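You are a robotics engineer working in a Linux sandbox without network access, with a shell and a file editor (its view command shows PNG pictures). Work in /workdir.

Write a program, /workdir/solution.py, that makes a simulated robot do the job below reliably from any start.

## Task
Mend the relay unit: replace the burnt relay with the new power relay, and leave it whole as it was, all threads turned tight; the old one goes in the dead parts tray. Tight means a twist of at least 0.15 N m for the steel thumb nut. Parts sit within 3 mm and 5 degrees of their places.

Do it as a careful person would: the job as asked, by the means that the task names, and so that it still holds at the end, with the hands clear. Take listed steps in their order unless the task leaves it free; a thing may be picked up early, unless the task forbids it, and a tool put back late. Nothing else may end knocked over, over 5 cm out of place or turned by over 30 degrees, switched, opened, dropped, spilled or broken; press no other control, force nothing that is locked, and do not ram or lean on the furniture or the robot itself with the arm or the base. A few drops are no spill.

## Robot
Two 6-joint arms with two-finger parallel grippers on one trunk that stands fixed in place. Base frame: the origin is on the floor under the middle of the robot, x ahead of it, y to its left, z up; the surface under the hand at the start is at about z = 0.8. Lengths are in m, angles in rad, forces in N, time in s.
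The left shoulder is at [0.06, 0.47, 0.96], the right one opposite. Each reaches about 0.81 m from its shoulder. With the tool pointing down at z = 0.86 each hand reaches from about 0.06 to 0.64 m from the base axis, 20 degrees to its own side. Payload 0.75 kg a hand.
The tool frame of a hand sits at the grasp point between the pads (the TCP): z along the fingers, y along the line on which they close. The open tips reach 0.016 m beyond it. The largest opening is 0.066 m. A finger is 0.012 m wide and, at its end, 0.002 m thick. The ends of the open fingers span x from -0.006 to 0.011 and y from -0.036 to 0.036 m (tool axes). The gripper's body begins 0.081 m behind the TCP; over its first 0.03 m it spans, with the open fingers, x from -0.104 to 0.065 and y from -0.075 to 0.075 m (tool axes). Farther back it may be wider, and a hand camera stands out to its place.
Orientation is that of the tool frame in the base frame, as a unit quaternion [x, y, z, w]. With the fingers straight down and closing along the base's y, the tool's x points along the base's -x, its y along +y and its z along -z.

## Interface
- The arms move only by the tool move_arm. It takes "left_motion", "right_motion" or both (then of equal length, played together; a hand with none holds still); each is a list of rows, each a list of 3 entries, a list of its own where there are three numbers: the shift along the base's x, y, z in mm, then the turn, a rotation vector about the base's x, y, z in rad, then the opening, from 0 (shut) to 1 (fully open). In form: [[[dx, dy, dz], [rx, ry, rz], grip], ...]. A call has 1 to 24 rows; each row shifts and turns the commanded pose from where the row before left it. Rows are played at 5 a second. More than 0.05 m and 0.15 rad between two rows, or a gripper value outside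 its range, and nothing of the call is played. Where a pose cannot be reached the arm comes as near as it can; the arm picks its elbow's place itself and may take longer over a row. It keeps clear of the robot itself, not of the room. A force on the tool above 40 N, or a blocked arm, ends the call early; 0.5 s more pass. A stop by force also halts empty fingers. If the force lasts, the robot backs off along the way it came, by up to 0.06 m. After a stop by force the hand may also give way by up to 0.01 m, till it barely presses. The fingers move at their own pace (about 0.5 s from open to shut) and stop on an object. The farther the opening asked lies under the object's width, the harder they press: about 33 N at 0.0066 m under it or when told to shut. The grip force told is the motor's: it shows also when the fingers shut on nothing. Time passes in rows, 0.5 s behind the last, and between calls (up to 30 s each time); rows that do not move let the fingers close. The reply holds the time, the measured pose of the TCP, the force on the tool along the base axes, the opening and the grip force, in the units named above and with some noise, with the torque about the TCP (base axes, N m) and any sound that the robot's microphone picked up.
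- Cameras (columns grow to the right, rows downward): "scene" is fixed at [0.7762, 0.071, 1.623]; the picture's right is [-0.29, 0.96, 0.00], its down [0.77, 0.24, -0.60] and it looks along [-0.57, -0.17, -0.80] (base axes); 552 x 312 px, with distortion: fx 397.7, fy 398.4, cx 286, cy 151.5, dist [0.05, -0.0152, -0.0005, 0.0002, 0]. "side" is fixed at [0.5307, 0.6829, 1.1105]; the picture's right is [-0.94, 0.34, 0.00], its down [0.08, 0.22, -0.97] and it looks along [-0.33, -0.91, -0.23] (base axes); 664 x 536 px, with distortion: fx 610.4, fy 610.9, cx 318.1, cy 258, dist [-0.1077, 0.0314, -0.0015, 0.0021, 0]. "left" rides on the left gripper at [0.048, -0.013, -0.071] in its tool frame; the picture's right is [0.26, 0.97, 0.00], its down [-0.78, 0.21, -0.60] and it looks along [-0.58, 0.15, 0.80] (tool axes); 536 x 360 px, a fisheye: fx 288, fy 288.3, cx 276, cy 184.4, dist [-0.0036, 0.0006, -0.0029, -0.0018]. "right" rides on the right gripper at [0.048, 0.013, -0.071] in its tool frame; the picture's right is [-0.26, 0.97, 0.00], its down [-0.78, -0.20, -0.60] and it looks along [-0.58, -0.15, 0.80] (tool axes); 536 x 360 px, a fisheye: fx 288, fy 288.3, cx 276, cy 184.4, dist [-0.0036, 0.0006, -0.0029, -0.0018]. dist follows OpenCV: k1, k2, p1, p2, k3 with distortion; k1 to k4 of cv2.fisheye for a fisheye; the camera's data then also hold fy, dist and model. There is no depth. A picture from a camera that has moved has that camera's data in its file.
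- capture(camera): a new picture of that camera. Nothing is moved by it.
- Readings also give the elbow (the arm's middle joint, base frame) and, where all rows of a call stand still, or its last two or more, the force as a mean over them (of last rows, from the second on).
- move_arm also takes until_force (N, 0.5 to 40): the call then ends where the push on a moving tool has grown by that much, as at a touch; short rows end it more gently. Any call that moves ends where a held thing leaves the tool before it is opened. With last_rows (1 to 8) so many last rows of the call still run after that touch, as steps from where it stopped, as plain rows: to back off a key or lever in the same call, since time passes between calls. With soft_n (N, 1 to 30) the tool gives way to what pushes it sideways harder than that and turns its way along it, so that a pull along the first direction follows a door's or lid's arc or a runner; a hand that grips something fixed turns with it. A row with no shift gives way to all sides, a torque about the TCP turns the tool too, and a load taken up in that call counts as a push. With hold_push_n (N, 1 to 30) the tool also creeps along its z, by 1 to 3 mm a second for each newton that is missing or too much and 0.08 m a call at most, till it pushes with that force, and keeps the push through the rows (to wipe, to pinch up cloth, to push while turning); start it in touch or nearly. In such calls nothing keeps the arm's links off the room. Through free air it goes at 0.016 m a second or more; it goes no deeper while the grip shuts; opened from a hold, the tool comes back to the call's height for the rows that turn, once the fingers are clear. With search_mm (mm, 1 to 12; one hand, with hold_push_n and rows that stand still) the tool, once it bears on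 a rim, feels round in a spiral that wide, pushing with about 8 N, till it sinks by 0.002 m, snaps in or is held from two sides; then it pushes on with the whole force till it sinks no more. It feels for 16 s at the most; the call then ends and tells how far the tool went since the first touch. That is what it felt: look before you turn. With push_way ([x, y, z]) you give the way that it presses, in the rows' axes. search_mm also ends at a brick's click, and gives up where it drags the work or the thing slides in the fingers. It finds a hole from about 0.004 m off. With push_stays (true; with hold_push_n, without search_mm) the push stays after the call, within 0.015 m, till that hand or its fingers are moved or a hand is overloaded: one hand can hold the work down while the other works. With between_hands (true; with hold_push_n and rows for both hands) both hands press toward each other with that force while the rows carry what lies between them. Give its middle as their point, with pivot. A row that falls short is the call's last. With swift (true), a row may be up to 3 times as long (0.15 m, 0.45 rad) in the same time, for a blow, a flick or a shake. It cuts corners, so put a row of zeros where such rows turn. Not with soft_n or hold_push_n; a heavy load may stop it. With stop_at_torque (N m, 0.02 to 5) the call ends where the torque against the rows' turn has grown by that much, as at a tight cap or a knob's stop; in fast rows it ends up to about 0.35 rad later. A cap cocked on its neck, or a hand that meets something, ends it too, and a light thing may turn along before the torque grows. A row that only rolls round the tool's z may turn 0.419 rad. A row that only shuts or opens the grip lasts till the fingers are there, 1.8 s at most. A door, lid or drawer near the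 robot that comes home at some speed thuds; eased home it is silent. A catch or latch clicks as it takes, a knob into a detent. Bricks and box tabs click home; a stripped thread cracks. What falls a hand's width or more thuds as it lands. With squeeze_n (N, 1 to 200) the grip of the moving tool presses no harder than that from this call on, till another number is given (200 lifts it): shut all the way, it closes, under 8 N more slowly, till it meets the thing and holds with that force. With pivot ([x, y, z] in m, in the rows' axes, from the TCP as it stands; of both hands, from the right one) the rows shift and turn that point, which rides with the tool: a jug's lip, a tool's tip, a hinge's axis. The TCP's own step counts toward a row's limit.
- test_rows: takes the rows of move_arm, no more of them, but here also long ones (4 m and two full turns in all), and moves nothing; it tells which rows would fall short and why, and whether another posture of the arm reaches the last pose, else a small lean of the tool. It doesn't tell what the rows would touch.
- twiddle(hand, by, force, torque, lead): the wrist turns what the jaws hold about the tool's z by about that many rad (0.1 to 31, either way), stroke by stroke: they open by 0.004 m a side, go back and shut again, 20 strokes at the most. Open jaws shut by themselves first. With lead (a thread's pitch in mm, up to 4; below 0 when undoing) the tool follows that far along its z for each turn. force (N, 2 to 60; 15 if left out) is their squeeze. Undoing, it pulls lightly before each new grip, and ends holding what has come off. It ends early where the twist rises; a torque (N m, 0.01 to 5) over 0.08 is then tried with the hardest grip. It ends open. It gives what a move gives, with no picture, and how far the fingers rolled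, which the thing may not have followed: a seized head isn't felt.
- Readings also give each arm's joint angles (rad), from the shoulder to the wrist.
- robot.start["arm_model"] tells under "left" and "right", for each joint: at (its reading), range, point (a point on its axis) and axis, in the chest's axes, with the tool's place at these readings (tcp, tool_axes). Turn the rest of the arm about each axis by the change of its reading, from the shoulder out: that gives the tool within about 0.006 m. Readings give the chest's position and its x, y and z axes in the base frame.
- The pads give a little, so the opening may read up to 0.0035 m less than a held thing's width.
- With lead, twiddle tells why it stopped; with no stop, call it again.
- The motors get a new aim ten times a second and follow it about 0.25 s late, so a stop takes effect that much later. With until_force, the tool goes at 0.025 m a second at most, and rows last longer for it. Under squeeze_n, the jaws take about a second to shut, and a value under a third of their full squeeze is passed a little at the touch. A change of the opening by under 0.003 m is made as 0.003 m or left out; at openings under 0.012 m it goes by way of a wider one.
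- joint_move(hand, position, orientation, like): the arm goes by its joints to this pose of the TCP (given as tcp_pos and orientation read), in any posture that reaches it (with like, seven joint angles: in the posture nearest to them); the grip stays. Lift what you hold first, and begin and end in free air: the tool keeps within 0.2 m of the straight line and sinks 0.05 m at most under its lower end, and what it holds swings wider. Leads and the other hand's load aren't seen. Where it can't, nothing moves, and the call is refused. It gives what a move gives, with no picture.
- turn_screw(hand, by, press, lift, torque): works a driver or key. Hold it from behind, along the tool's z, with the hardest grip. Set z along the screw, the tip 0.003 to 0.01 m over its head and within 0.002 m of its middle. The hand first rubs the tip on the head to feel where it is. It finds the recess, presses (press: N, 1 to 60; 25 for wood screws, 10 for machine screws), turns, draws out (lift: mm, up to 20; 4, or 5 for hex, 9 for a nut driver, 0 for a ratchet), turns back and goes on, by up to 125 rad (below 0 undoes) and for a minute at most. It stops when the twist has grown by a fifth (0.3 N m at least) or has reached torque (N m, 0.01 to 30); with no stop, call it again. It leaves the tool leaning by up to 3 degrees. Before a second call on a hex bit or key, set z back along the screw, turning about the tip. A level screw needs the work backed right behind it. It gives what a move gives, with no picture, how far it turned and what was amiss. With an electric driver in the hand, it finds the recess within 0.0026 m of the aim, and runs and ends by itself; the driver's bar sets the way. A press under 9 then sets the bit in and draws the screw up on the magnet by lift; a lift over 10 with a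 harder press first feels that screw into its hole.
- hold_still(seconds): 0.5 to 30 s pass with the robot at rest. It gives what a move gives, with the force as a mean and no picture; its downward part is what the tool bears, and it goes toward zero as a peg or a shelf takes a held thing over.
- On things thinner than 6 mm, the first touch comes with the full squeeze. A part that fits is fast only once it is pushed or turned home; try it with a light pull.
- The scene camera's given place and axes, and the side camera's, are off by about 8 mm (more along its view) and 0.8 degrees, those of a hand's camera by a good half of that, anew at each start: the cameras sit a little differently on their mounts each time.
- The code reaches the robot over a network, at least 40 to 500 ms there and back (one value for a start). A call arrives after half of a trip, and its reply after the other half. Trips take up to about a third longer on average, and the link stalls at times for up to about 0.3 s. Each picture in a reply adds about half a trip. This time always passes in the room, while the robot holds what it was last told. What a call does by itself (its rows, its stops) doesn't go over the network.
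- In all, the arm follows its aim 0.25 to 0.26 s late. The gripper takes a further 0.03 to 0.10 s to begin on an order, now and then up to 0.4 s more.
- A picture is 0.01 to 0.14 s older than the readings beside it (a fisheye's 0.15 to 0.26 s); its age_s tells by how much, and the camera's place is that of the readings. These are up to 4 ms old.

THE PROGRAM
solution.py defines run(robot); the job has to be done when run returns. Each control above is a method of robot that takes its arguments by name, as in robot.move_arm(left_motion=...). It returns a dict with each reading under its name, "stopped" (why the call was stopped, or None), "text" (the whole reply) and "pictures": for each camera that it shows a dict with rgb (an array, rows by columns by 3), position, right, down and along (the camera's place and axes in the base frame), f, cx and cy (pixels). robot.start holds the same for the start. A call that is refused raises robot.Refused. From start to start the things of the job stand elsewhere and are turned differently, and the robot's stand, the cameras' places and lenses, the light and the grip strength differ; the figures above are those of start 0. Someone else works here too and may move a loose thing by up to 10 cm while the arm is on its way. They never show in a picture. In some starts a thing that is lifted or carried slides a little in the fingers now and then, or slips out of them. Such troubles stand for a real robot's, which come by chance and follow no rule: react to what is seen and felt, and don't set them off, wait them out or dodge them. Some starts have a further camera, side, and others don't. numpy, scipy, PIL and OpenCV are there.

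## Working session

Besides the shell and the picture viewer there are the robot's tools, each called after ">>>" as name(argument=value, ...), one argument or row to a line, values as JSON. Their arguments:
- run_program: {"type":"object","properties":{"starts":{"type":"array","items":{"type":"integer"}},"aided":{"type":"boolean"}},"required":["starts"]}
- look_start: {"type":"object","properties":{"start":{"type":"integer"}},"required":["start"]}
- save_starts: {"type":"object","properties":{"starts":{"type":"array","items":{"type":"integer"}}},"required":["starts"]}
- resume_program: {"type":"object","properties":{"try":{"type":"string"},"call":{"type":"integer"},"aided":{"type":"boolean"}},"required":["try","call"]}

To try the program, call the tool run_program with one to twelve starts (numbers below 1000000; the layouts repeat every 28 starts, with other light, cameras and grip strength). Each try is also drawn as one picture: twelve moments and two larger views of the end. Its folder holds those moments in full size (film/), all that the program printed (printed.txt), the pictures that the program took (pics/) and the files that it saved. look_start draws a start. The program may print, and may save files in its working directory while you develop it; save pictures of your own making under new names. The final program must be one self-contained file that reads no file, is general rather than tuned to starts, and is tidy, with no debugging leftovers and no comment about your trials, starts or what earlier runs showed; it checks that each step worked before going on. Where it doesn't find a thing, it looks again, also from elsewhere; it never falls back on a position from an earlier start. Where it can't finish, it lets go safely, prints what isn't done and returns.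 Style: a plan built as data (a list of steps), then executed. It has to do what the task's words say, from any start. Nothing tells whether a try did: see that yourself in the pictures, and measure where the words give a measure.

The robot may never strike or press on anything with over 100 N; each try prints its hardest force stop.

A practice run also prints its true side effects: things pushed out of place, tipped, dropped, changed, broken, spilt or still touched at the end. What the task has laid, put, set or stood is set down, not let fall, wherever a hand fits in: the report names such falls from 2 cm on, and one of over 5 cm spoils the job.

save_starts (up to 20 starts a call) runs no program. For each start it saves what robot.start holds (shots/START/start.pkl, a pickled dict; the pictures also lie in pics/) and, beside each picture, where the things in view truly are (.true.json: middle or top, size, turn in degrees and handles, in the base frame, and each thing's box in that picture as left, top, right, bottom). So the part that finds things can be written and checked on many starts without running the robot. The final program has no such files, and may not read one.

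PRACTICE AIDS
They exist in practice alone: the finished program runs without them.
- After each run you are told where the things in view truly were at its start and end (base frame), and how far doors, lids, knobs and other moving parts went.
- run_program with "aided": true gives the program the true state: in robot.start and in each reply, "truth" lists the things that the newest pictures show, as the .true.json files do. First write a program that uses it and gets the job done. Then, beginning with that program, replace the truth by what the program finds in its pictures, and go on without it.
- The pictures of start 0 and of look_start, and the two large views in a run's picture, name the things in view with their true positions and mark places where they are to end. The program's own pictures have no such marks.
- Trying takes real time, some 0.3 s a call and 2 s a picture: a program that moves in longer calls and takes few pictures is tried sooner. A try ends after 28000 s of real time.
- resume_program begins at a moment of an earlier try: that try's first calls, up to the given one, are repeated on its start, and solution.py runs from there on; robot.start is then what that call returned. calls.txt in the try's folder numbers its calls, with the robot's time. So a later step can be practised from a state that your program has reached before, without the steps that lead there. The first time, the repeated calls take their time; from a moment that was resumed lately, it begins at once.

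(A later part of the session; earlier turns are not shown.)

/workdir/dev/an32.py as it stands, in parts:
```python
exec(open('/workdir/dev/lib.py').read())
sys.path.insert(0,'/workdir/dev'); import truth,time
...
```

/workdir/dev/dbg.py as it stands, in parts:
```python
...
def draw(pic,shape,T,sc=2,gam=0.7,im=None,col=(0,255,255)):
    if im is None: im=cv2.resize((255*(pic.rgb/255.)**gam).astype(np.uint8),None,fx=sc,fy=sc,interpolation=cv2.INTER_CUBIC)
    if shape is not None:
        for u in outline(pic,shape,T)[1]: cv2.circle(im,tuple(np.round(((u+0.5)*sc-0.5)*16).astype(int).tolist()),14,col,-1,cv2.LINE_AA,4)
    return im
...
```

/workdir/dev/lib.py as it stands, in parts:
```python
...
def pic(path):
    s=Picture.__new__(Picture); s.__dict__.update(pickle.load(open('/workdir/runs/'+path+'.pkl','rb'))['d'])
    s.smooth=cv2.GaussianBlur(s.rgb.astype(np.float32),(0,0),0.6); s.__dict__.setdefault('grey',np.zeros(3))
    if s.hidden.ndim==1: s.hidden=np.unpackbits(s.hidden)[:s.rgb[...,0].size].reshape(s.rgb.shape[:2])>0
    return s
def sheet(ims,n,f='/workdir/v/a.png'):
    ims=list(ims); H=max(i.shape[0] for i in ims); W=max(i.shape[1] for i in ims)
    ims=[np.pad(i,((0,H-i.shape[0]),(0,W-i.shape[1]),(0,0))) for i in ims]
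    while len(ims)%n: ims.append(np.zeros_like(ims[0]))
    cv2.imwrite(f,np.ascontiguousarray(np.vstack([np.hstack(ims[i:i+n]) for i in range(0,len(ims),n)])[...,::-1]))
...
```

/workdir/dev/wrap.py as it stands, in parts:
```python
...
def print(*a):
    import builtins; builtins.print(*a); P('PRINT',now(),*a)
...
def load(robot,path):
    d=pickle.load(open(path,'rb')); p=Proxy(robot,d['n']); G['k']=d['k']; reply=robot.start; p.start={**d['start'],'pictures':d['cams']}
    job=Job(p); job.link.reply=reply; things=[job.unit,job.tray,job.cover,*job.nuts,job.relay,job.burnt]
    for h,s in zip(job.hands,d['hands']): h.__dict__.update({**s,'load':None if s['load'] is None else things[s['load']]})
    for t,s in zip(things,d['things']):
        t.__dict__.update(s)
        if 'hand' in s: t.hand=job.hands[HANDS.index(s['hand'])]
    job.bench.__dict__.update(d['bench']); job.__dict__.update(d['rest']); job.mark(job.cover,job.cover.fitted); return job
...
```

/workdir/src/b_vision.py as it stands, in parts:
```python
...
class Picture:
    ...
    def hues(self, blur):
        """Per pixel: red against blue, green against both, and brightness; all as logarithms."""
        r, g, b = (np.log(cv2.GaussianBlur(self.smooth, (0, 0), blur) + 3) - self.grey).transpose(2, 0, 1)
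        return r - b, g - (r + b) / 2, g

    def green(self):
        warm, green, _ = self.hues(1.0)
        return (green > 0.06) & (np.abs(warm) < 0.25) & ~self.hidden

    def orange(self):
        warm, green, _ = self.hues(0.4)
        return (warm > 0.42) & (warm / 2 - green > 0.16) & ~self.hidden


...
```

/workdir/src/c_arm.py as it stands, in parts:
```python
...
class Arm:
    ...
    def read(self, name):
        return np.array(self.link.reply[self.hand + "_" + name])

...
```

```bash
cd /workdir; cat > dev/an33.py <<'E'
exec(open('dev/lib.py').read())
ims=[]
for r,ks in(('031_start0',(13,14,26,27,28,29)),('031_start10',(13,14,26,27,28,29))):
    for k in ks:
        s=pic('%s/p%03d'%(r,k)); im=draw(s,None,None,sc=1); 
        o=s.orange(); im[o]=(255,0,255)
        cv2.putText(im,'%s %d'%(r,k),(5,20),0,0.6,(255,255,0),1); ims.append(im)
sheet(ims,3)
E
python3 dev/an33.py; cat runs/031_start15/log.txt | cut -c1-200
```

```text
STEP 0 find the unit and calibrate the hands #0 t0
  cal right [-0.04 -0.17 -0.1   1.58 -1.64  4.44] [323.5 -107.7 800.0] -99.8 T[322 -112 849 y-100.0 t0] #21 t35
  cal left [-0.1  -0.07  0.    0.7   0.42  0.91] [318.2 -113.0 800.0] -100.5 T[322 -112 849 y-100.0 t0] #40 t70
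STEP 1 map the bench #42 t78
   see p019 dead parts tray OK 0.98/352 d [14.5 -5.9 3.3 -0.1 -0.7 -47.0] at [368.0 106.4 803.3] -102.4 T[370 101 812 y-103.0 t0]
  relay p022 [364.8 -312.0 834.6] axis [-0.01 -0.    1.  ] head -82 merit 0.89 T[360 -317 833 y-83.0 t0] #76 t132
STEP 2 stand the new relay up #76 t132
  relay p025 [364.5 -312.1 834.9] axis [-0.01 -0.01  1.  ] head -82 merit 0.90 T[360 -317 833 y-83.0 t0] #85 t149
STEP 3 take off the left nut #85 t149
   see p026 relay unit OK 0.87/134 d [0.5 -0.0 -0.1 -0.4 -0.5 -0.0] at [324.0 -107.7 799.9] -99.8 T[322 -112 849 y-100.0 t0]
   see p027 relay unit OK 0.83/122 d [-0.1 -0.2 -0.3 0.4 1.9 0.9] at [323.9 -107.8 799.6] -99.7 T[322 -112 849 y-100.0 t0]
   axis changed by [-3.4 -1.8 0.0] sag [16.1 25.4 -0.9] tool z [-14.3 -4.4 -999.9]
   creep r [-0.1 -0.3 -23.5] True went [-0.7 -0.3 -24.7] F [0.8 2.2 2.8] #102 t171
   stroke 0.0 -5.50 False turned -5.50 err [0.1 -2.1 -1.7] #106 t178
   stroke 0.9 -5.50 False turned -5.48 err [2.1 0.6 1.5] #118 t195
   stroke 1.8 -5.50 False turned -5.48 err [0.1 -2.0 0.7] #124 t207
   stroke 2.6 -5.50 False turned -5.47 err [0.5 0.5 0.8] #129 t217
   stroke 3.5 -5.50 False turned -5.48 err [-0.2 1.5 0.7] #136 t230
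   stroke 4.4 -5.50 False turned -5.50 err [-1.0 -3.3 0.5] #146 t246
   stroke 5.3 -5.50 False turned -5.47 err [-1.7 -1.8 1.2] #154 t259
  grasp right thumb nut w 0.0218 f 33.1 hold [-1.1 0.7 19.3] moved [0.2 -1.2 -0.1] #160 t267
   creep r [0.0 0.0 13.0] True went [0.6 0.1 13.4] F [-3.  -5.  -4.3] #165 t272
   look p028 thumb nut dhold [-0.8 -1.1 1.5 3.7 10.0 -0.1] hold [-1.8 -0.4 20.8] fit 0.92/55 T[471 -401 830 y-105.0 t1]
   creep r [-0.0 -0.0 -14.4] True went [-2.1 1.2 -15.9] F [-8.6 -2.7  1.2] #173 t283
   creep r [-0.0 -0.0 -20.0] False went [0.7 -0.1 -7.0] F [ 3.5  0.1 11.7] #178 t289
  release right thumb nut [477.0 -396.1 799.5] z [0.4 7.6 1000.0] #180 t291
STEP 4 take off the right nut #180 t291
   see p029 relay unit OK 0.94/234 d [0.0 0.1 0.8 -3.3 -1.5 -1.4] at [323.9 -107.8 800.4] -99.8 T[322 -112 849 y-100.0 t0]
   see p030 relay unit OK 0.93/220 d [0.2 0.1 0.0 0.7 0.6 0.0] at [324.1 -107.7 800.4] -99.8 T[322 -112 849 y-100.0 t0]
   axis changed by [1.7 -0.3 0.0] sag [7.4 7.3 -0.3] tool z [-3.4 0.0 -1000.0]
   creep r [-0.1 0.7 -22.5] True went [-0.2 0.4 -22.7] F [-0.2 -0.9  3.6] #199 t314
   stroke 0.0 -5.50 False turned -5.49 err [-0.4 0.2 -0.3] #203 t321
   stroke 0.9 -5.50 False turned -5.50 err [-0.2 -1.5 0.5] #211 t334
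   stroke 1.8 -5.50 False turned -5.49 err [0.4 -0.7 1.3] #218 t347
   stroke 2.6 -5.50 False turned -5.47 err [-1.1 -1.0 1.9] #225 t359
   stroke 3.5 -5.50 False turned -5.49 err [0.7 0.8 1.4] #231 t370
   stroke 4.4 -5.50 False turned -5.48 err [-2.4 -2.7 1.0] #237 t382
   stroke 5.3 -5.50 False turned -5.49 err [-0.1 -0.9 1.4] #245 t395
  grasp right thumb nut w 0.0221 f 33.2 hold [1.2 0.4 19.3] moved [0.7 0.7 0.4] #248 t400
   creep r [0.0 0.0 13.0] True went [0.5 0.7 12.6] F [-0.8  0.7 -4.1] #255 t407
   look p031 thumb nut dhold [-0.4 -0.8 3.7 3.4 5.0 0.0] hold [0.8 -0.4 23.0] fit 0.87/52 T[422 -479 824 y-109.0 t1]
   creep r [-0.0 -0.0 -9.2] True went [-1.3 0.0 -9.8] F [-0.4 -0.2  3. ] #262 t417
   creep r [-0.0 -0.0 -20.0] False went [0.0 -0.3 -7.0] F [ 0.2 -0.3  9.4] #267 t422
  release right thumb nut [428.0 -475.2 800.3] z [-2.1 7.7 1000.0] #269 t424
STEP 5 take off the cover #269 t424
   see p032 relay unit OK 0.97/186 d [-0.8 0.1 -0.6 0.3 -7.3 -4.2] at [323.3 -107.6 799.7] -100.0 T[321 -113 849 y-100.0 t0]
   see p033 relay unit OK 0.89/156 d [0.3 -0.3 0.0 0.5 -0.5 -0.5] at [323.6 -107.8 799.8] -100.1 T[321 -113 849 y-100.0 t0]
   creep r [0.3 0.6 -25.6] True went [0.4 0.4 -26.1] F [1.  0.9 2.7] #284 t443
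  grasp right cover w 0.0125 f 32.7 hold [0.3 1.3 102.7] moved [1.2 -0.5 -0.3] #285 t444
   creep r [0.0 0.0 87.0] True went [-0.6 -0.5 86.7] F [ 0.7  0.5 -6.1] #297 t459
   look p034 cover dhold [0.3 -1.5 -0.1 3.3 -7.3 -1.7] hold [0.6 -0.2 102.6] fit 0.92/130 T[312 -605 864 y-90.0 t1]
   creep r [-0.0 -0.0 -17.5] True went [-0.5 -0.1 -17.9] F [ 0.2 -0.4  2.1] #304 t470
   creep r [-0.0 -0.0 -20.0] False went [0.1 -0.2 -6.4] F [-0.7  0.9 10. ] #308 t475
  release right cover [319.7 -602.6 777.2] z [-3.7 1.7 1000.0] #310 t477
STEP 6 find the burnt relay #310 t477
   see p035 relay unit OK 0.87/538 d [-0.6 -0.0 0.5 -1.0 4.3 0.4] at [323.1 -107.9 800.3] -100.0 T[321 -113 849 y-100.0 t0]
STEP 7 pull out the burnt relay #315 t485
   see p036 relay unit OK 0.90/396 d [0.3 -0.0 -0.1 -0.5 0.4 0.0] at [323.4 -107.9 800.1] -100.0 T[321 -113 849 y-100.0 t0]
   see p037 relay unit OK 0.82/344 d [0.3 -0.1 -0.3 0.2 1.1 -0.3] at [323.6 -108.0 799.9] -100.0 T[321 -113 849 y-100.0 t0]
   creep r [0.7 -0.0 -25.7] True went [0.5 -0.1 -26.2] F [0.8 1.2 3. ] #327 t498
  grasp right burnt relay w 0.0227 f 33.1 hold [0.0 1.2 42.2] moved [1.0 -0.3 -0.3] #328 t499
   !! #344 t521 ['heard: pop']
   creep r [0.0 0.0 30.0] True went [1.6 3.5 30.3] F [ 5.6  7.5 -2.8] #350 t528
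STEP 8 lay the burnt relay in the tray #350 t528
   go off l 0.002 [1.2 -0.9 -1.0 -21.8 -3.4 -3.2] #356 t542
  grasp left burnt relay w 0.0269 f 32.7 hold [28.9 1.8 6.3] moved [-1.1 -0.3 0.5] #357 t543
  release right burnt relay [275.0 22.3 1047.0] z [-126.7 -818.2 560.8] #359 t546
   look p038 burnt relay dhold [0.0 0.0 0.0 0.0 0.0 0.0] hold [28.9 1.8 6.3] fit 0.82/344 T[331 146 966 y-140.0 t107]
   see p038 dead parts tray OK 0.98/136 d [1.1 -0.1 -0.7 2.9 0.6 -0.4] at [369.1 106.3 802.6] -102.5 T[370 101 812 y-103.0 t0]
   look p039 burnt relay dhold [0.0 0.0 0.0 0.0 0.0 0.0] hold [28.9 1.8 6.3] fit 0.98/136 T[362 106 840 y-140.0 t90]
   creep l [-0.0 -0.0 -13.8] True went [-0.7 -0.2 -13.8] F [ 0.6 -1.1  2. ] #370 t564
   creep l [-0.0 -0.0 -20.0] False went [1.0 -0.3 -10.4] F [ 3.  -2.9  7.4] #376 t570
  release left burnt relay [349.0 129.4 816.9] z [652.3 -757.9 8.0] #378 t574
STEP 9 plug in the new relay #378 t574
  relay p042 [364.4 -312.1 834.9] axis [-0.01 -0.01  1.  ] head -82 merit 0.91 T[360 -317 833 y-83.0 t0] #389 t594
   see p043 new relay OK 0.89/225 d [-0.2 -0.1 -0.3 -1.3 3.1 -8.6] at [364.3 -312.0 812.1] -82.6 T[360 -317 833 y-83.0 t0]
   see p044 new relay OK 0.95/242 d [0.2 -0.0 0.1 0.7 1.2 -6.4] at [364.6 -312.0 812.1] -82.9 T[360 -317 833 y-83.0 t0]
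   creep r [-0.0 0.3 -25.1] True went [0.0 -0.1 -25.6] F [1.3 0.3 3.7] #404 t616
  grasp right new relay w 0.023 f 33.1 hold [-0.4 0.0 46.7] moved [-0.0 0.0 0.2] #405 t617
   creep r [0.0 0.0 20.0] True went [0.4 -0.1 20.3] F [-2.   0.6 -4.9] #409 t622
   look p045 new relay dhold [1.0 -0.9 -0.0 22.9 1.5 18.0] hold [0.6 -0.9 46.7] fit 0.93/150 T[360 -318 854 y-84.0 t1]
   look p046 new relay dhold [0.0 0.1 -0.0 -1.4 -0.8 1.3] hold [0.7 -0.7 46.6] fit 0.96/157 T[295 -107 928 y-101.0 t0]
   see p046 relay unit OK 0.93/239 d [-4.1 -3.2 0.4 -2.8 -2.0 37.3] at [319.5 -111.2 800.3] -97.9 T[317 -116 849 y-98.0 t0]
   look p047 new relay dhold [-0.0 0.1 0.2 -2.0 1.3 1.2] hold [0.7 -0.7 46.8] fit 0.98/159 T[288 -112 895 y-98.0 t0]
   see p047 relay unit OK 0.93/229 d [0.0 -0.2 -0.1 1.5 1.8 -0.4] at [319.6 -111.4 800.2] -97.9 T[317 -116 849 y-98.0 t0]
   look p048 new relay dhold [0.0 -0.1 -0.1 2.1 0.1 -0.2] hold [0.7 -0.8 46.7] fit 0.95/155 T[289 -112 867 y-98.0 t1]
   see p048 relay unit OK 0.89/238 d [0.1 0.6 -0.2 1.2 1.3 -0.1] at [319.7 -110.7 800.0] -97.9 T[317 -116 849 y-98.0 t0]
   look p049 new relay dhold [-0.0 -0.0 0.0 0.2 -0.4 0.4] hold [0.7 -0.8 46.7] fit 0.95/155 T[289 -111 868 y-98.0 t1]
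   see p049 relay unit OK 0.92/239 d [0.1 -0.4 0.2 0.3 -0.6 0.1] at [319.8 -111.2 800.2] -97.9 T[317 -116 849 y-98.0 t0]
   look p050 new relay dhold [0.0 0.1 0.0 -2.0 0.4 -0.6] hold [0.7 -0.7 46.7] fit 0.96/155 T[288 -112 867 y-98.0 t2]
   see p050 relay unit OK 0.89/236 d [-0.2 0.1 -0.2 -0.3 0.2 0.1] at [319.6 -111.1 800.0] -97.9 T[317 -116 849 y-98.0 t0]
   look p051 new relay dhold [0.0 -0.0 -0.1 -0.1 -0.9 0.1] hold [0.7 -0.7 46.6] fit 0.94/149 T[289 -111 868 y-98.0 t2]
   see p051 relay unit OK 0.90/237 d [0.0 0.2 -0.0 0.2 -0.1 -0.4] at [319.6 -110.9 800.0] -97.9 T[317 -116 849 y-98.0 t0]
  lined [0.2 -0.1 -0.1 13.5 -14.3 -2.6] #450 t662
   !! #464 t677 ['heard: snap']
   creep r [-0.0 -0.0 -16.0] False went [0.7 -0.5 -11.4] F [-0.7 -6.2 29.7] #467 t680
  seated [2.0 0.4 0.4 9.5 -7.9 -6.1] #467 t680
  release right new relay [293.6 -106.5 832.3] z [1.6 8.5 1000.0] #470 t684
   see p052 relay unit OK 0.83/369 d [-0.1 0.2 0.3 0.8 0.5 0.6] at [319.5 -110.8 800.2] -97.9 T[317 -116 849 y-98.0 t0]
  proud new relay 0.8 0.97/244 T[290 -111 855 y-98.0 t2]
STEP 10 put the cover on #475 t690
   see p053 relay unit OK 0.80/373 d [-0.1 -0.0 -0.2 1.8 2.2 1.0] at [319.4 -110.8 800.1] -97.9 T[317 -116 849 y-98.0 t0]
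   see p054 relay unit OK 0.79/349 d [0.2 -0.2 0.2 -2.7 -2.7 -0.5] at [319.6 -111.0 800.3] -97.9 T[317 -116 849 y-98.0 t0]
   see p055 cover OK 0.99/188 d [0.1 1.2 1.5 2.5 -8.3 3.6] at [319.8 -601.4 777.5] -89.6 T[312 -605 840 y-90.0 t0]
   see p056 cover OK 0.93/163 d [0.4 -0.2 -0.0 0.9 -3.3 -1.0] at [320.3 -601.6 777.4] -89.7 T[312 -605 840 y-90.0 t0]
   go off r 0.0008 [0.2 -0.1 0.1 -6.5 -18.7 6.8] #494 t712
   creep r [0.6 -0.0 -24.9] True went [1.2 -0.3 -24.5] F [1.1 0.  3.3] #498 t717
  grasp right cover w 0.0125 f 32.7 hold [-0.7 0.3 103.5] moved [-0.0 -0.0 -0.4] #499 t718
   creep r [0.0 0.0 20.0] True went [0.4 0.0 20.5] F [-0.7  1.6 -6.4] #503 t723
   look p057 cover dhold [0.7 -0.7 0.1 3.9 -0.4 2.7] hold [0.0 -0.5 103.6] fit 0.93/127 T[311 -605 861 y-90.0 t2]
   look p058 cover dhold [0.1 0.1 0.0 -1.0 0.9 1.0] hold [0.2 -0.4 103.6] fit 0.91/124 T[318 -115 951 y-99.0 t1]
   creep r [0.0 -0.7 -23.5] True went [-0.4 -1.2 -23.7] F [3.5 4.  0.1] #516 t740
   look p059 cover dhold [0.1 -0.1 0.0 0.7 0.7 1.6] hold [0.2 -0.4 103.6] fit 0.88/119 T[316 -116 924 y-98.0 t1]
   creep r [-0.4 -0.7 -19.6] True went [-0.5 -1.2 -19.9] F [ 0.  -0.4  0.7] #522 t746
   look p060 cover dhold [0.1 -0.0 -0.0 0.0 0.4 1.0] hold [0.3 -0.4 103.6] fit 0.88/120 T[316 -117 904 y-99.0 t1]
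   creep r [-0.1 -0.1 -18.5] True went [-0.4 -0.4 -19.2] F [1.6 1.3 1. ] #527 t751
   look p061 cover dhold [-0.1 0.0 -0.1 -0.4 -0.7 0.1] hold [0.2 -0.4 103.5] fit 0.92/126 T[315 -117 885 y-99.0 t1]
   creep r [-0.0 -0.0 -22.0] False went [1.3 -0.5 -17.9] F [ 1.  -2.5 11.1] #551 t775
  seated [2.2 0.5 -0.5 8.6 -16.5 5.3] #551 t775
  release right cover [321.8 -110.5 799.8] z [-17.6 -5.7 999.8] #553 t778
STEP 11 put the right nut on #553 t778
   see p062 thumb nut OK 0.91/80 d [-0.0 0.9 -1.1 1.2 0.5 -0.0] at [428.0 -474.3 798.9] -0.8 T[420 -479 807 y-109.0 t0]
   see p063 thumb nut OK 0.86/76 d [0.1 -0.5 0.5 -0.7 0.7 0.0] at [428.1 -474.9 799.4] -0.8 T[420 -479 807 y-109.0 t0]
   creep r [0.1 0.1 -24.5] True went [0.6 -0.2 -25.3] F [ 2.3 -0.7  3.3] #571 t799
  grasp right thumb nut w 0.0221 f 33.6 hold [0.2 0.3 18.5] moved [-0.5 0.1 -0.7] #572 t801
   creep r [0.0 0.0 20.0] True went [0.7 -0.4 19.4] F [-0.5  0.5 -5.6] #575 t804
   look p064 thumb nut dhold [-0.5 -0.6 -0.3 2.9 -2.1 -0.0] hold [-0.3 -0.3 18.1] fit 0.98/60 T[421 -480 827 y-109.0 t2]
   look p065 thumb nut dhold [-0.3 -0.1 0.4 3.6 -4.4 -0.0] hold [-0.6 -0.4 18.5] fit 0.92/56 T[318 -187 936 y-60.0 t1]
   see p065 relay unit OK 0.94/187 d [-0.4 0.6 0.0 1.1 2.2 -0.6] at [319.1 -110.4 800.4] -97.9 T[317 -116 849 y-98.0 t0]
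   look p066 thumb nut dhold [0.3 0.0 -0.3 0.9 6.8 0.0] hold [-0.3 -0.4 18.2] fit 0.90/54 T[317 -186 912 y-60.0 t1]
   see p066 relay unit OK 0.97/176 d [0.4 0.0 0.1 0.4 -1.4 -0.8] at [319.5 -110.4 800.5] -98.0 T[317 -116 849 y-98.0 t0]
  lined [0.1 -0.3 -1.0 6.6 -14.9 2.1] #588 t819
   creep r [-0.0 -0.0 -14.0] False went [0.6 0.3 -5.4] F [3.9 4.  7.4] #601 t832
   creep r [0.0 0.0 4.9] True went [-0.4 -0.3 4.7] F [-5.4 -5.4 -1.5] #603 t834
   look p067 thumb nut dhold [0.0 0.0 0.0 -1.1 2.6 0.0] hold [-0.3 -0.4 18.2] fit 0.92/54 T[317 -186 910 y-60.0 t1]
   creep r [-0.0 -0.0 -14.0] False went [1.4 -1.0 -12.0] F [ 3.1  0.8 10.2] #615 t846
  seated [2.1 -0.1 -2.2 -2.9 6.4 -7.8] #615 t846
  release right thumb nut [323.8 -181.3 889.4] z [6.4 2.8 1000.0] #617 t849
STEP 12 tighten the right nut #617 t849
   see p068 relay unit OK 0.84/209 d [-0.4 -0.0 -0.2 -1.3 0.9 -0.3] at [319.1 -110.4 800.3] -98.0 T[317 -116 849 y-98.0 t0]
   see p069 relay unit OK 0.83/197 d [0.2 -0.1 0.2 0.4 -1.2 -0.7] at [319.3 -110.5 800.5] -98.0 T[317 -116 849 y-98.0 t0]
   axis changed by [-1.2 -0.2 -0.0] sag [12.8 15.2 -0.6] tool z [-0.4 -6.1 -1000.0]
   creep r [0.7 0.2 -15.3] True went [0.5 0.7 -15.5] F [0.9 1.2 2.9] #632 t865
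   stroke 6.0 5.50 False turned 5.50 err [0.3 1.2 -0.3] #638 t874
   stroke 5.1 5.50 False turned 5.49 err [1.0 1.8 -0.4] #645 t886
   stroke 4.2 5.50 False turned 5.47 err [1.5 2.9 -0.8] #652 t899
   stroke 3.4 5.50 False turned 5.47 err [2.5 1.1 -0.3] #659 t912
   stroke 2.5 5.50 False turned 5.48 err [1.4 1.2 -0.6] #665 t923
   stroke 1.6 5.50 False turned 5.47 err [3.5 0.3 -0.9] #671 t937
   !! #677 t951 ['stopped in row 14 (right hand): the torque grew by the amount asked; the commanded pose is now the measured one']
   stroke 0.8 5.50 True turned 5.17 err [1.4 0.1 -0.5] #678 t952
   !! #685 t962 ['stopped in row 5 (right hand): the torque grew by the amount asked; the commanded pose is now the measured one']
   stroke 0.0 0.50 True turned 0.19 err [0.9 -1.0 0.0] #686 t963
   !! #690 t969 ['stopped in row 6 (right hand): the torque grew by the amount asked; the commanded pose is now the measured one']
   stroke 0.0 0.50 True turned 0.20 err [0.5 -1.0 0.1] #691 t970
   stroke 0.0 0.45 False turned 0.44 err [-0.1 -1.5 0.2] #695 t976
   stroke 0.0 0.45 False turned 0.44 err [-0.6 -1.3 0.2] #699 t982
   see p070 relay unit OK 0.93/230 d [-0.8 0.0 -0.2 1.5 4.4 -4.9] at [318.5 -110.5 800.3] -98.3 T[317 -116 849 y-99.0 t0]
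  proud thumb nut -2.1 0.88/77 T[318 -187 892 y-90.0 t0]
STEP 13 put the left nut on #703 t986
   see p071 thumb nut OK 0.93/82 d [-1.0 0.9 -0.8 0.9 -1.5 -0.0] at [476.0 -395.3 799.2] 10.1 T[469 -400 807 y-105.0 t0]
   see p072 thumb nut OK 0.91/80 d [0.2 -0.4 0.4 -0.9 0.4 -0.0] at [476.3 -395.7 799.6] 10.1 T[469 -400 807 y-105.0 t0]
   creep r [-0.4 -0.4 -24.3] True went [-1.0 -0.5 -24.2] F [ 1.6 -1.4  2.6] #717 t1003
  grasp right thumb nut w 0.0224 f 33.0 hold [-0.5 -0.1 19.7] moved [0.0 0.1 -0.4] #718 t1005
   creep r [0.0 0.0 20.0] True went [0.8 -0.8 20.7] F [ 9.2  1.5 -3. ] #722 t1009
   look p073 thumb nut dhold [-0.6 -0.3 -0.1 2.5 -1.8 -0.0] hold [-1.1 -0.4 19.6] fit 0.97/60 T[470 -401 828 y-105.0 t1]
   look p074 thumb nut dhold [-0.1 -0.0 0.2 0.3 -0.9 -0.0] hold [-1.2 -0.5 19.7] fit 0.87/54 T[338 -48 935 y-58.0 t0]
   see p074 relay unit OK 0.91/92 d [0.2 -0.5 -0.5 -3.2 -7.7 -0.9] at [318.7 -111.0 799.8] -98.3 T[317 -116 849 y-99.0 t0]
   look p075 thumb nut dhold [0.2 0.0 -0.3 -0.4 4.5 0.0] hold [-0.9 -0.4 19.4] fit 0.89/55 T[336 -48 911 y-59.0 t1]
   see p075 relay unit OK 0.90/84 d [0.5 0.3 -0.1 1.2 -1.5 0.2] at [319.2 -110.7 799.7] -98.3 T[317 -116 849 y-99.0 t0]
   look p076 thumb nut dhold [0.1 0.1 -0.2 -1.8 2.4 0.0] hold [-0.8 -0.4 19.3] fit 0.89/54 T[338 -47 911 y-59.0 t1]
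   see p076 relay unit OK 0.92/83 d [0.1 0.1 -0.2 1.0 -1.2 1.8] at [319.3 -110.6 799.4] -98.2 T[317 -116 849 y-99.0 t0]
  lined [-0.1 -0.2 0.0 14.0 -17.5 2.9] #737 t1026
   creep r [-0.0 -0.0 -14.0] False went [-0.6 0.7 -4.8] F [4.4 6.8 7.7] #745 t1035
   creep r [0.0 0.0 4.5] True went [0.5 -1.6 4.5] F [ -5.9 -10.6  -1.1] #747 t1037
   look p077 thumb nut dhold [-0.2 -0.0 0.3 0.2 -3.5 -0.0] hold [-1.0 -0.4 19.5] fit 0.89/55 T[338 -48 910 y-59.0 t1]
   creep r [-0.0 -0.0 -14.0] False went [0.3 0.6 -4.5] F [4.3 8.1 5.9] #763 t1053
   creep r [0.0 0.0 4.7] True went [0.7 0.1 8.3] F [ -6.4 -11.3  -1.4] #765 t1055
   look p078 thumb nut dhold [0.1 -0.0 -0.1 1.5 1.3 -0.0] hold [-0.9 -0.4 19.5] fit 0.90/56 T[339 -47 914 y-58.0 t1]
   creep r [-0.0 -0.0 -14.0] False went [0.0 -0.3 -5.4] F [6.2 7.4 6.6] #780 t1070
   creep r [0.0 0.0 4.6] True went [-0.2 -0.2 5.5] F [-6.6 -9.4 -2.4] #782 t1072
   look p079 thumb nut dhold [0.0 -0.0 -0.0 0.5 2.0 -0.0] hold [-0.9 -0.4 19.4] fit 0.89/54 T[337 -48 911 y-58.0 t1]
   creep r [-0.0 -0.0 -14.0] False went [0.5 0.4 -4.8] F [4.6 6.9 6. ] #796 t1086
   creep r [0.0 0.0 4.4] True went [-0.3 0.1 4.6] F [ -6.8 -11.   -1.2] #798 t1088
   look p080 thumb nut dhold [-0.0 -0.0 0.0 2.5 -1.8 -0.0] hold [-0.9 -0.5 19.5] fit 0.92/57 T[337 -47 910 y-58.0 t1]
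   creep r [-0.0 -0.0 -14.0] False went [1.5 -0.9 -11.4] F [6.4 4.8 9.5] #816 t1106
  seated [2.2 -0.4 -1.3 0.0 2.6 -11.4] #816 t1106
  release right thumb nut [342.8 -43.3 889.1] z [2.6 -0.1 1000.0] #818 t1109
STEP 14 tighten the left nut #818 t1109
   see p081 relay unit OK 0.68/104 d [-0.7 -0.2 0.4 -2.6 3.1 -1.1] at [318.6 -110.8 799.9] -98.3 T[317 -116 849 y-99.0 t0]
   see p082 relay unit OK 0.68/107 d [0.2 -0.1 0.0 0.1 -0.4 -0.8] at [318.8 -110.9 799.9] -98.3 T[317 -116 849 y-99.0 t0]
   axis changed by [-16.1 -13.2 0.6] sag [16.2 19.2 -1.5] tool z [-25.6 -32.3 -999.1]
   creep r [-0.0 0.3 -16.7] True went [-0.5 0.5 -16.4] F [2.6 2.9 2.6] #832 t1124
   stroke 6.0 5.50 False turned 5.50 err [0.1 -0.5 -3.4] #836 t1131
   stroke 5.1 5.50 False turned 5.48 err [-0.5 -0.3 -0.6] #843 t1143
   stroke 4.2 5.50 False turned 5.49 err [0.1 0.7 -0.3] #850 t1156
   stroke 3.4 5.50 False turned 5.48 err [1.8 1.0 0.5] #856 t1168
   stroke 2.5 5.50 False turned 5.49 err [-0.5 2.1 -0.3] #863 t1180
   stroke 1.6 5.50 False turned 5.48 err [1.9 1.4 0.2] #870 t1193
   !! #876 t1205 ['stopped in row 14 (right hand): the torque grew by the amount asked; the commanded pose is now the measured one']
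   stroke 0.7 5.50 True turned 5.39 err [0.7 -0.8 -0.3] #877 t1206
   !! #884 t1215 ['stopped in row 3 (right hand): the torque grew by the amount asked; the commanded pose is now the measured one']
   stroke 0.0 0.50 True turned 0.02 err [0.8 -1.1 -1.2] #885 t1216
   !! #894 t1228 ['stopped in row 10 (right hand): the torque grew by the amount asked; the commanded pose is now the measured one']
   stroke 0.0 0.50 True turned 0.43 err [1.0 -0.2 0.6] #895 t1230
   stroke 0.0 0.45 False turned 0.45 err [2.9 0.9 -0.8] #904 t1241
   stroke 0.0 0.45 False turned 0.44 err [2.2 -0.3 -0.7] #910 t1250
   see p083 relay unit OK 0.84/141 d [-0.2 0.5 -0.0 0.1 -0.0 4.5] at [318.5 -110.4 799.9] -98.1 T[317 -115 849 y-98.0 t0]
  proud thumb nut -1.3 0.86/76 T[339 -48 892 y-87.0 t0]
STEP 15 take the hands away #914 t1254
PRINT #915 t1258 Done #915 t1258
```

View /workdir/v/a.png

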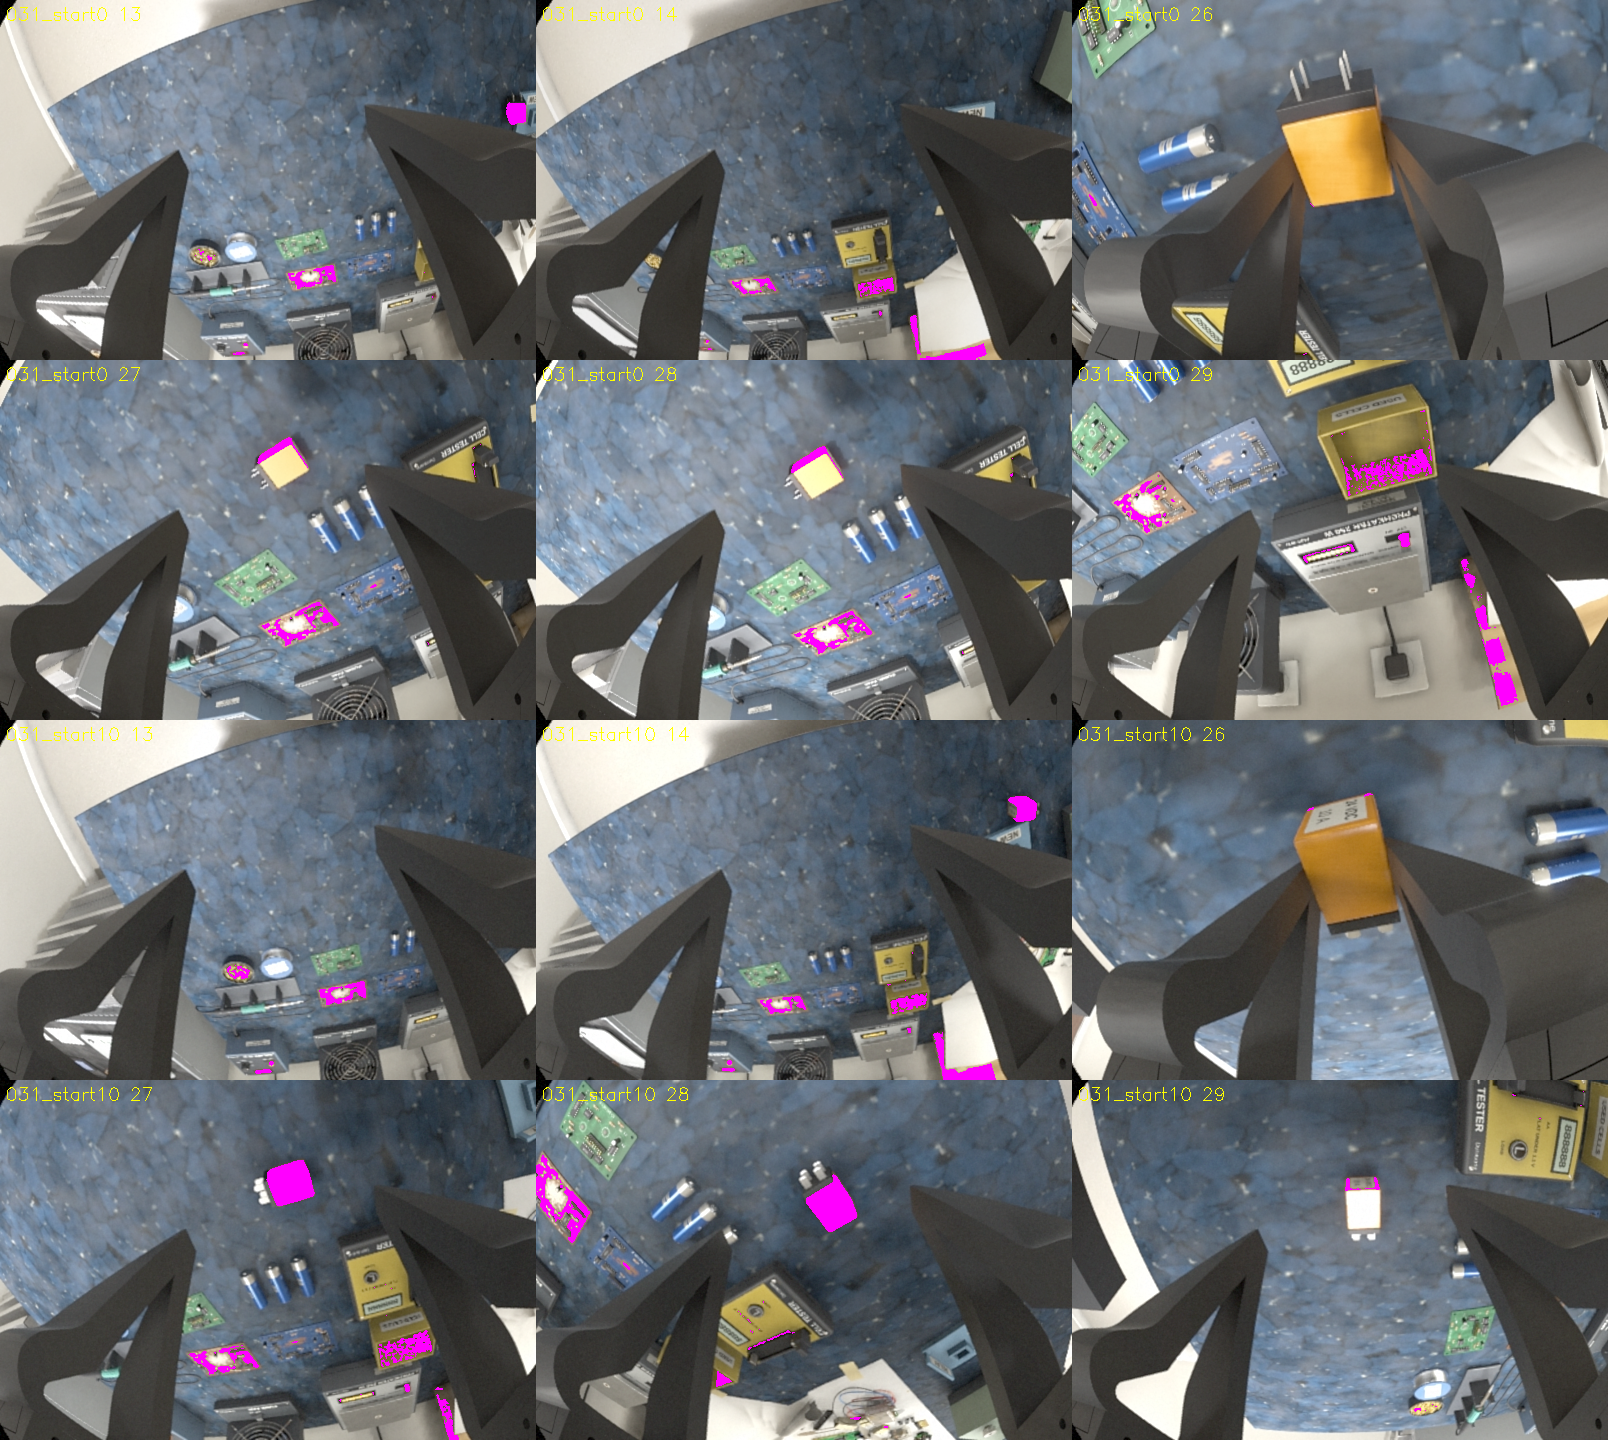

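```bash
cd /workdir; cat > dev/an34.py <<'E'
exec(open('dev/lib.py').read())
ims=[]
for r in sys.argv[1:]:
    d=pickle.load(open('runs/%s/c02.pkl'%r,'rb')); b=d['bench']; print(r,d['rest']['spare'],[t.get('spot')[:2,3] for t in d['things'] if 'spot' in t])
    im=np.zeros(b['votes'].shape+(3,),np.uint8); im[b['votes']>0]=(0,120,255); im[b['votes']<0]=(255,80,0); im[b['taken']]//=2
    im=cv2.resize(im[::-1,::-1],None,fx=3,fy=3,interpolation=cv2.INTER_NEAREST); ims.append(im)
sheet(ims,1)
E
python3 dev/an34.py 031_start0 031_start10 031_start15
```

```text
031_start0 [ 0.53 -0.62  0.8 ] [array([ 0.32, -0.46]), array([ 0.41, -0.5 ])]
031_start10 [ 0.51 -0.49  0.8 ] [array([0.53, 0.32]), array([ 0.4 , -0.34])]
031_start15 [ 0.32 -0.6   0.8 ] [array([ 0.48, -0.39]), array([ 0.43, -0.47])]
```

View /workdir/v/a.png

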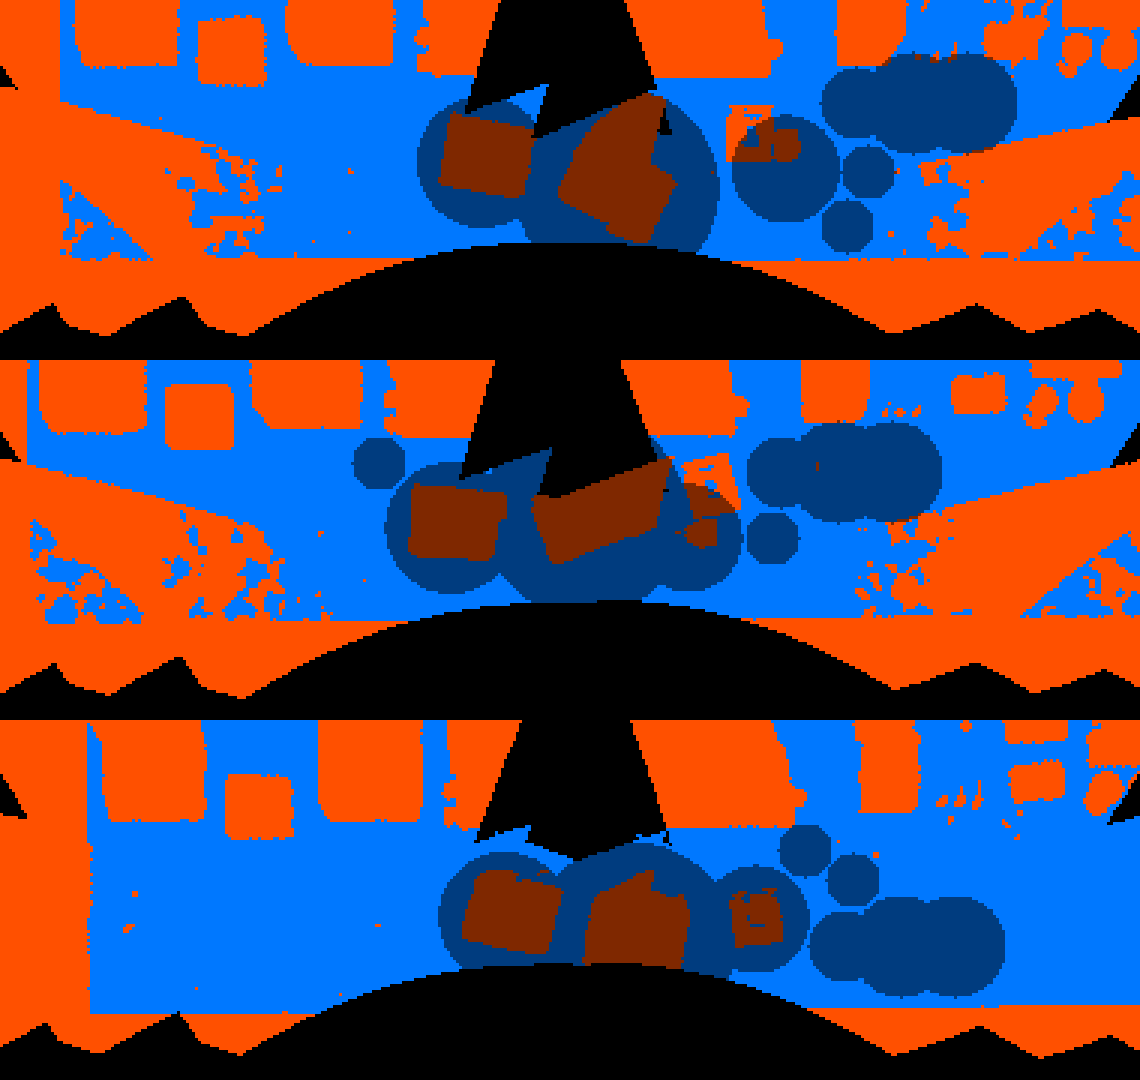

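```bash
cd /workdir; cat > dev/an35.py <<'E'
exec(open('dev/lib.py').read())
ims=[]
for r in ('031_start0','031_start10'):
  for k in (13,14,15):
    s=pic('%s/p%03d'%(r,k)); ims.append(draw(s,None,None,sc=1))
  for k in (13,14,15):
    s=pic('%s/p%03d'%(r,k)); warm, green, light = (cv2.medianBlur(hue.astype(np.float32), 5) for hue in s.hues(1.2))
    blue = (warm < -0.2) & (np.abs(green) < 0.1) & ~s.hidden
    m=np.median(light[blue]); print(r,k,s.grey,m,np.percentile(warm[blue],[5,50,95]),np.percentile(green[blue],[5,50,95]))
    im=np.dstack([warm>=-0.2,np.abs(green)>=0.1,light>m+0.55]).astype(np.uint8)*255; im[s.hidden]=60; ims.append(im)
sheet(ims,3)
E
python3 dev/an35.py
```

```text
031_start0 13 [3.55 3.51 3.43] 0.9987917 [-0.62 -0.43 -0.29] [-0.03 -0.01  0.02]
031_start0 14 [3.39 3.34 3.24] 0.7047925 [-0.67 -0.48 -0.32] [-0.04 -0.02  0.01]
031_start0 15 [3.6  3.55 3.45] 0.36859274 [-0.66 -0.49 -0.32] [-0.04 -0.01  0.02]
031_start10 13 [3.51 3.48 3.42] 0.95387125 [-0.61 -0.42 -0.29] [-0.03 -0.02  0.01]
031_start10 14 [3.64 3.61 3.54] 0.6095009 [-0.63 -0.44 -0.3 ] [-0.03 -0.01  0.02]
031_start10 15 [3.52 3.49 3.41] 0.29793358 [-0.67 -0.48 -0.33] [-0.04 -0.01  0.03]
```

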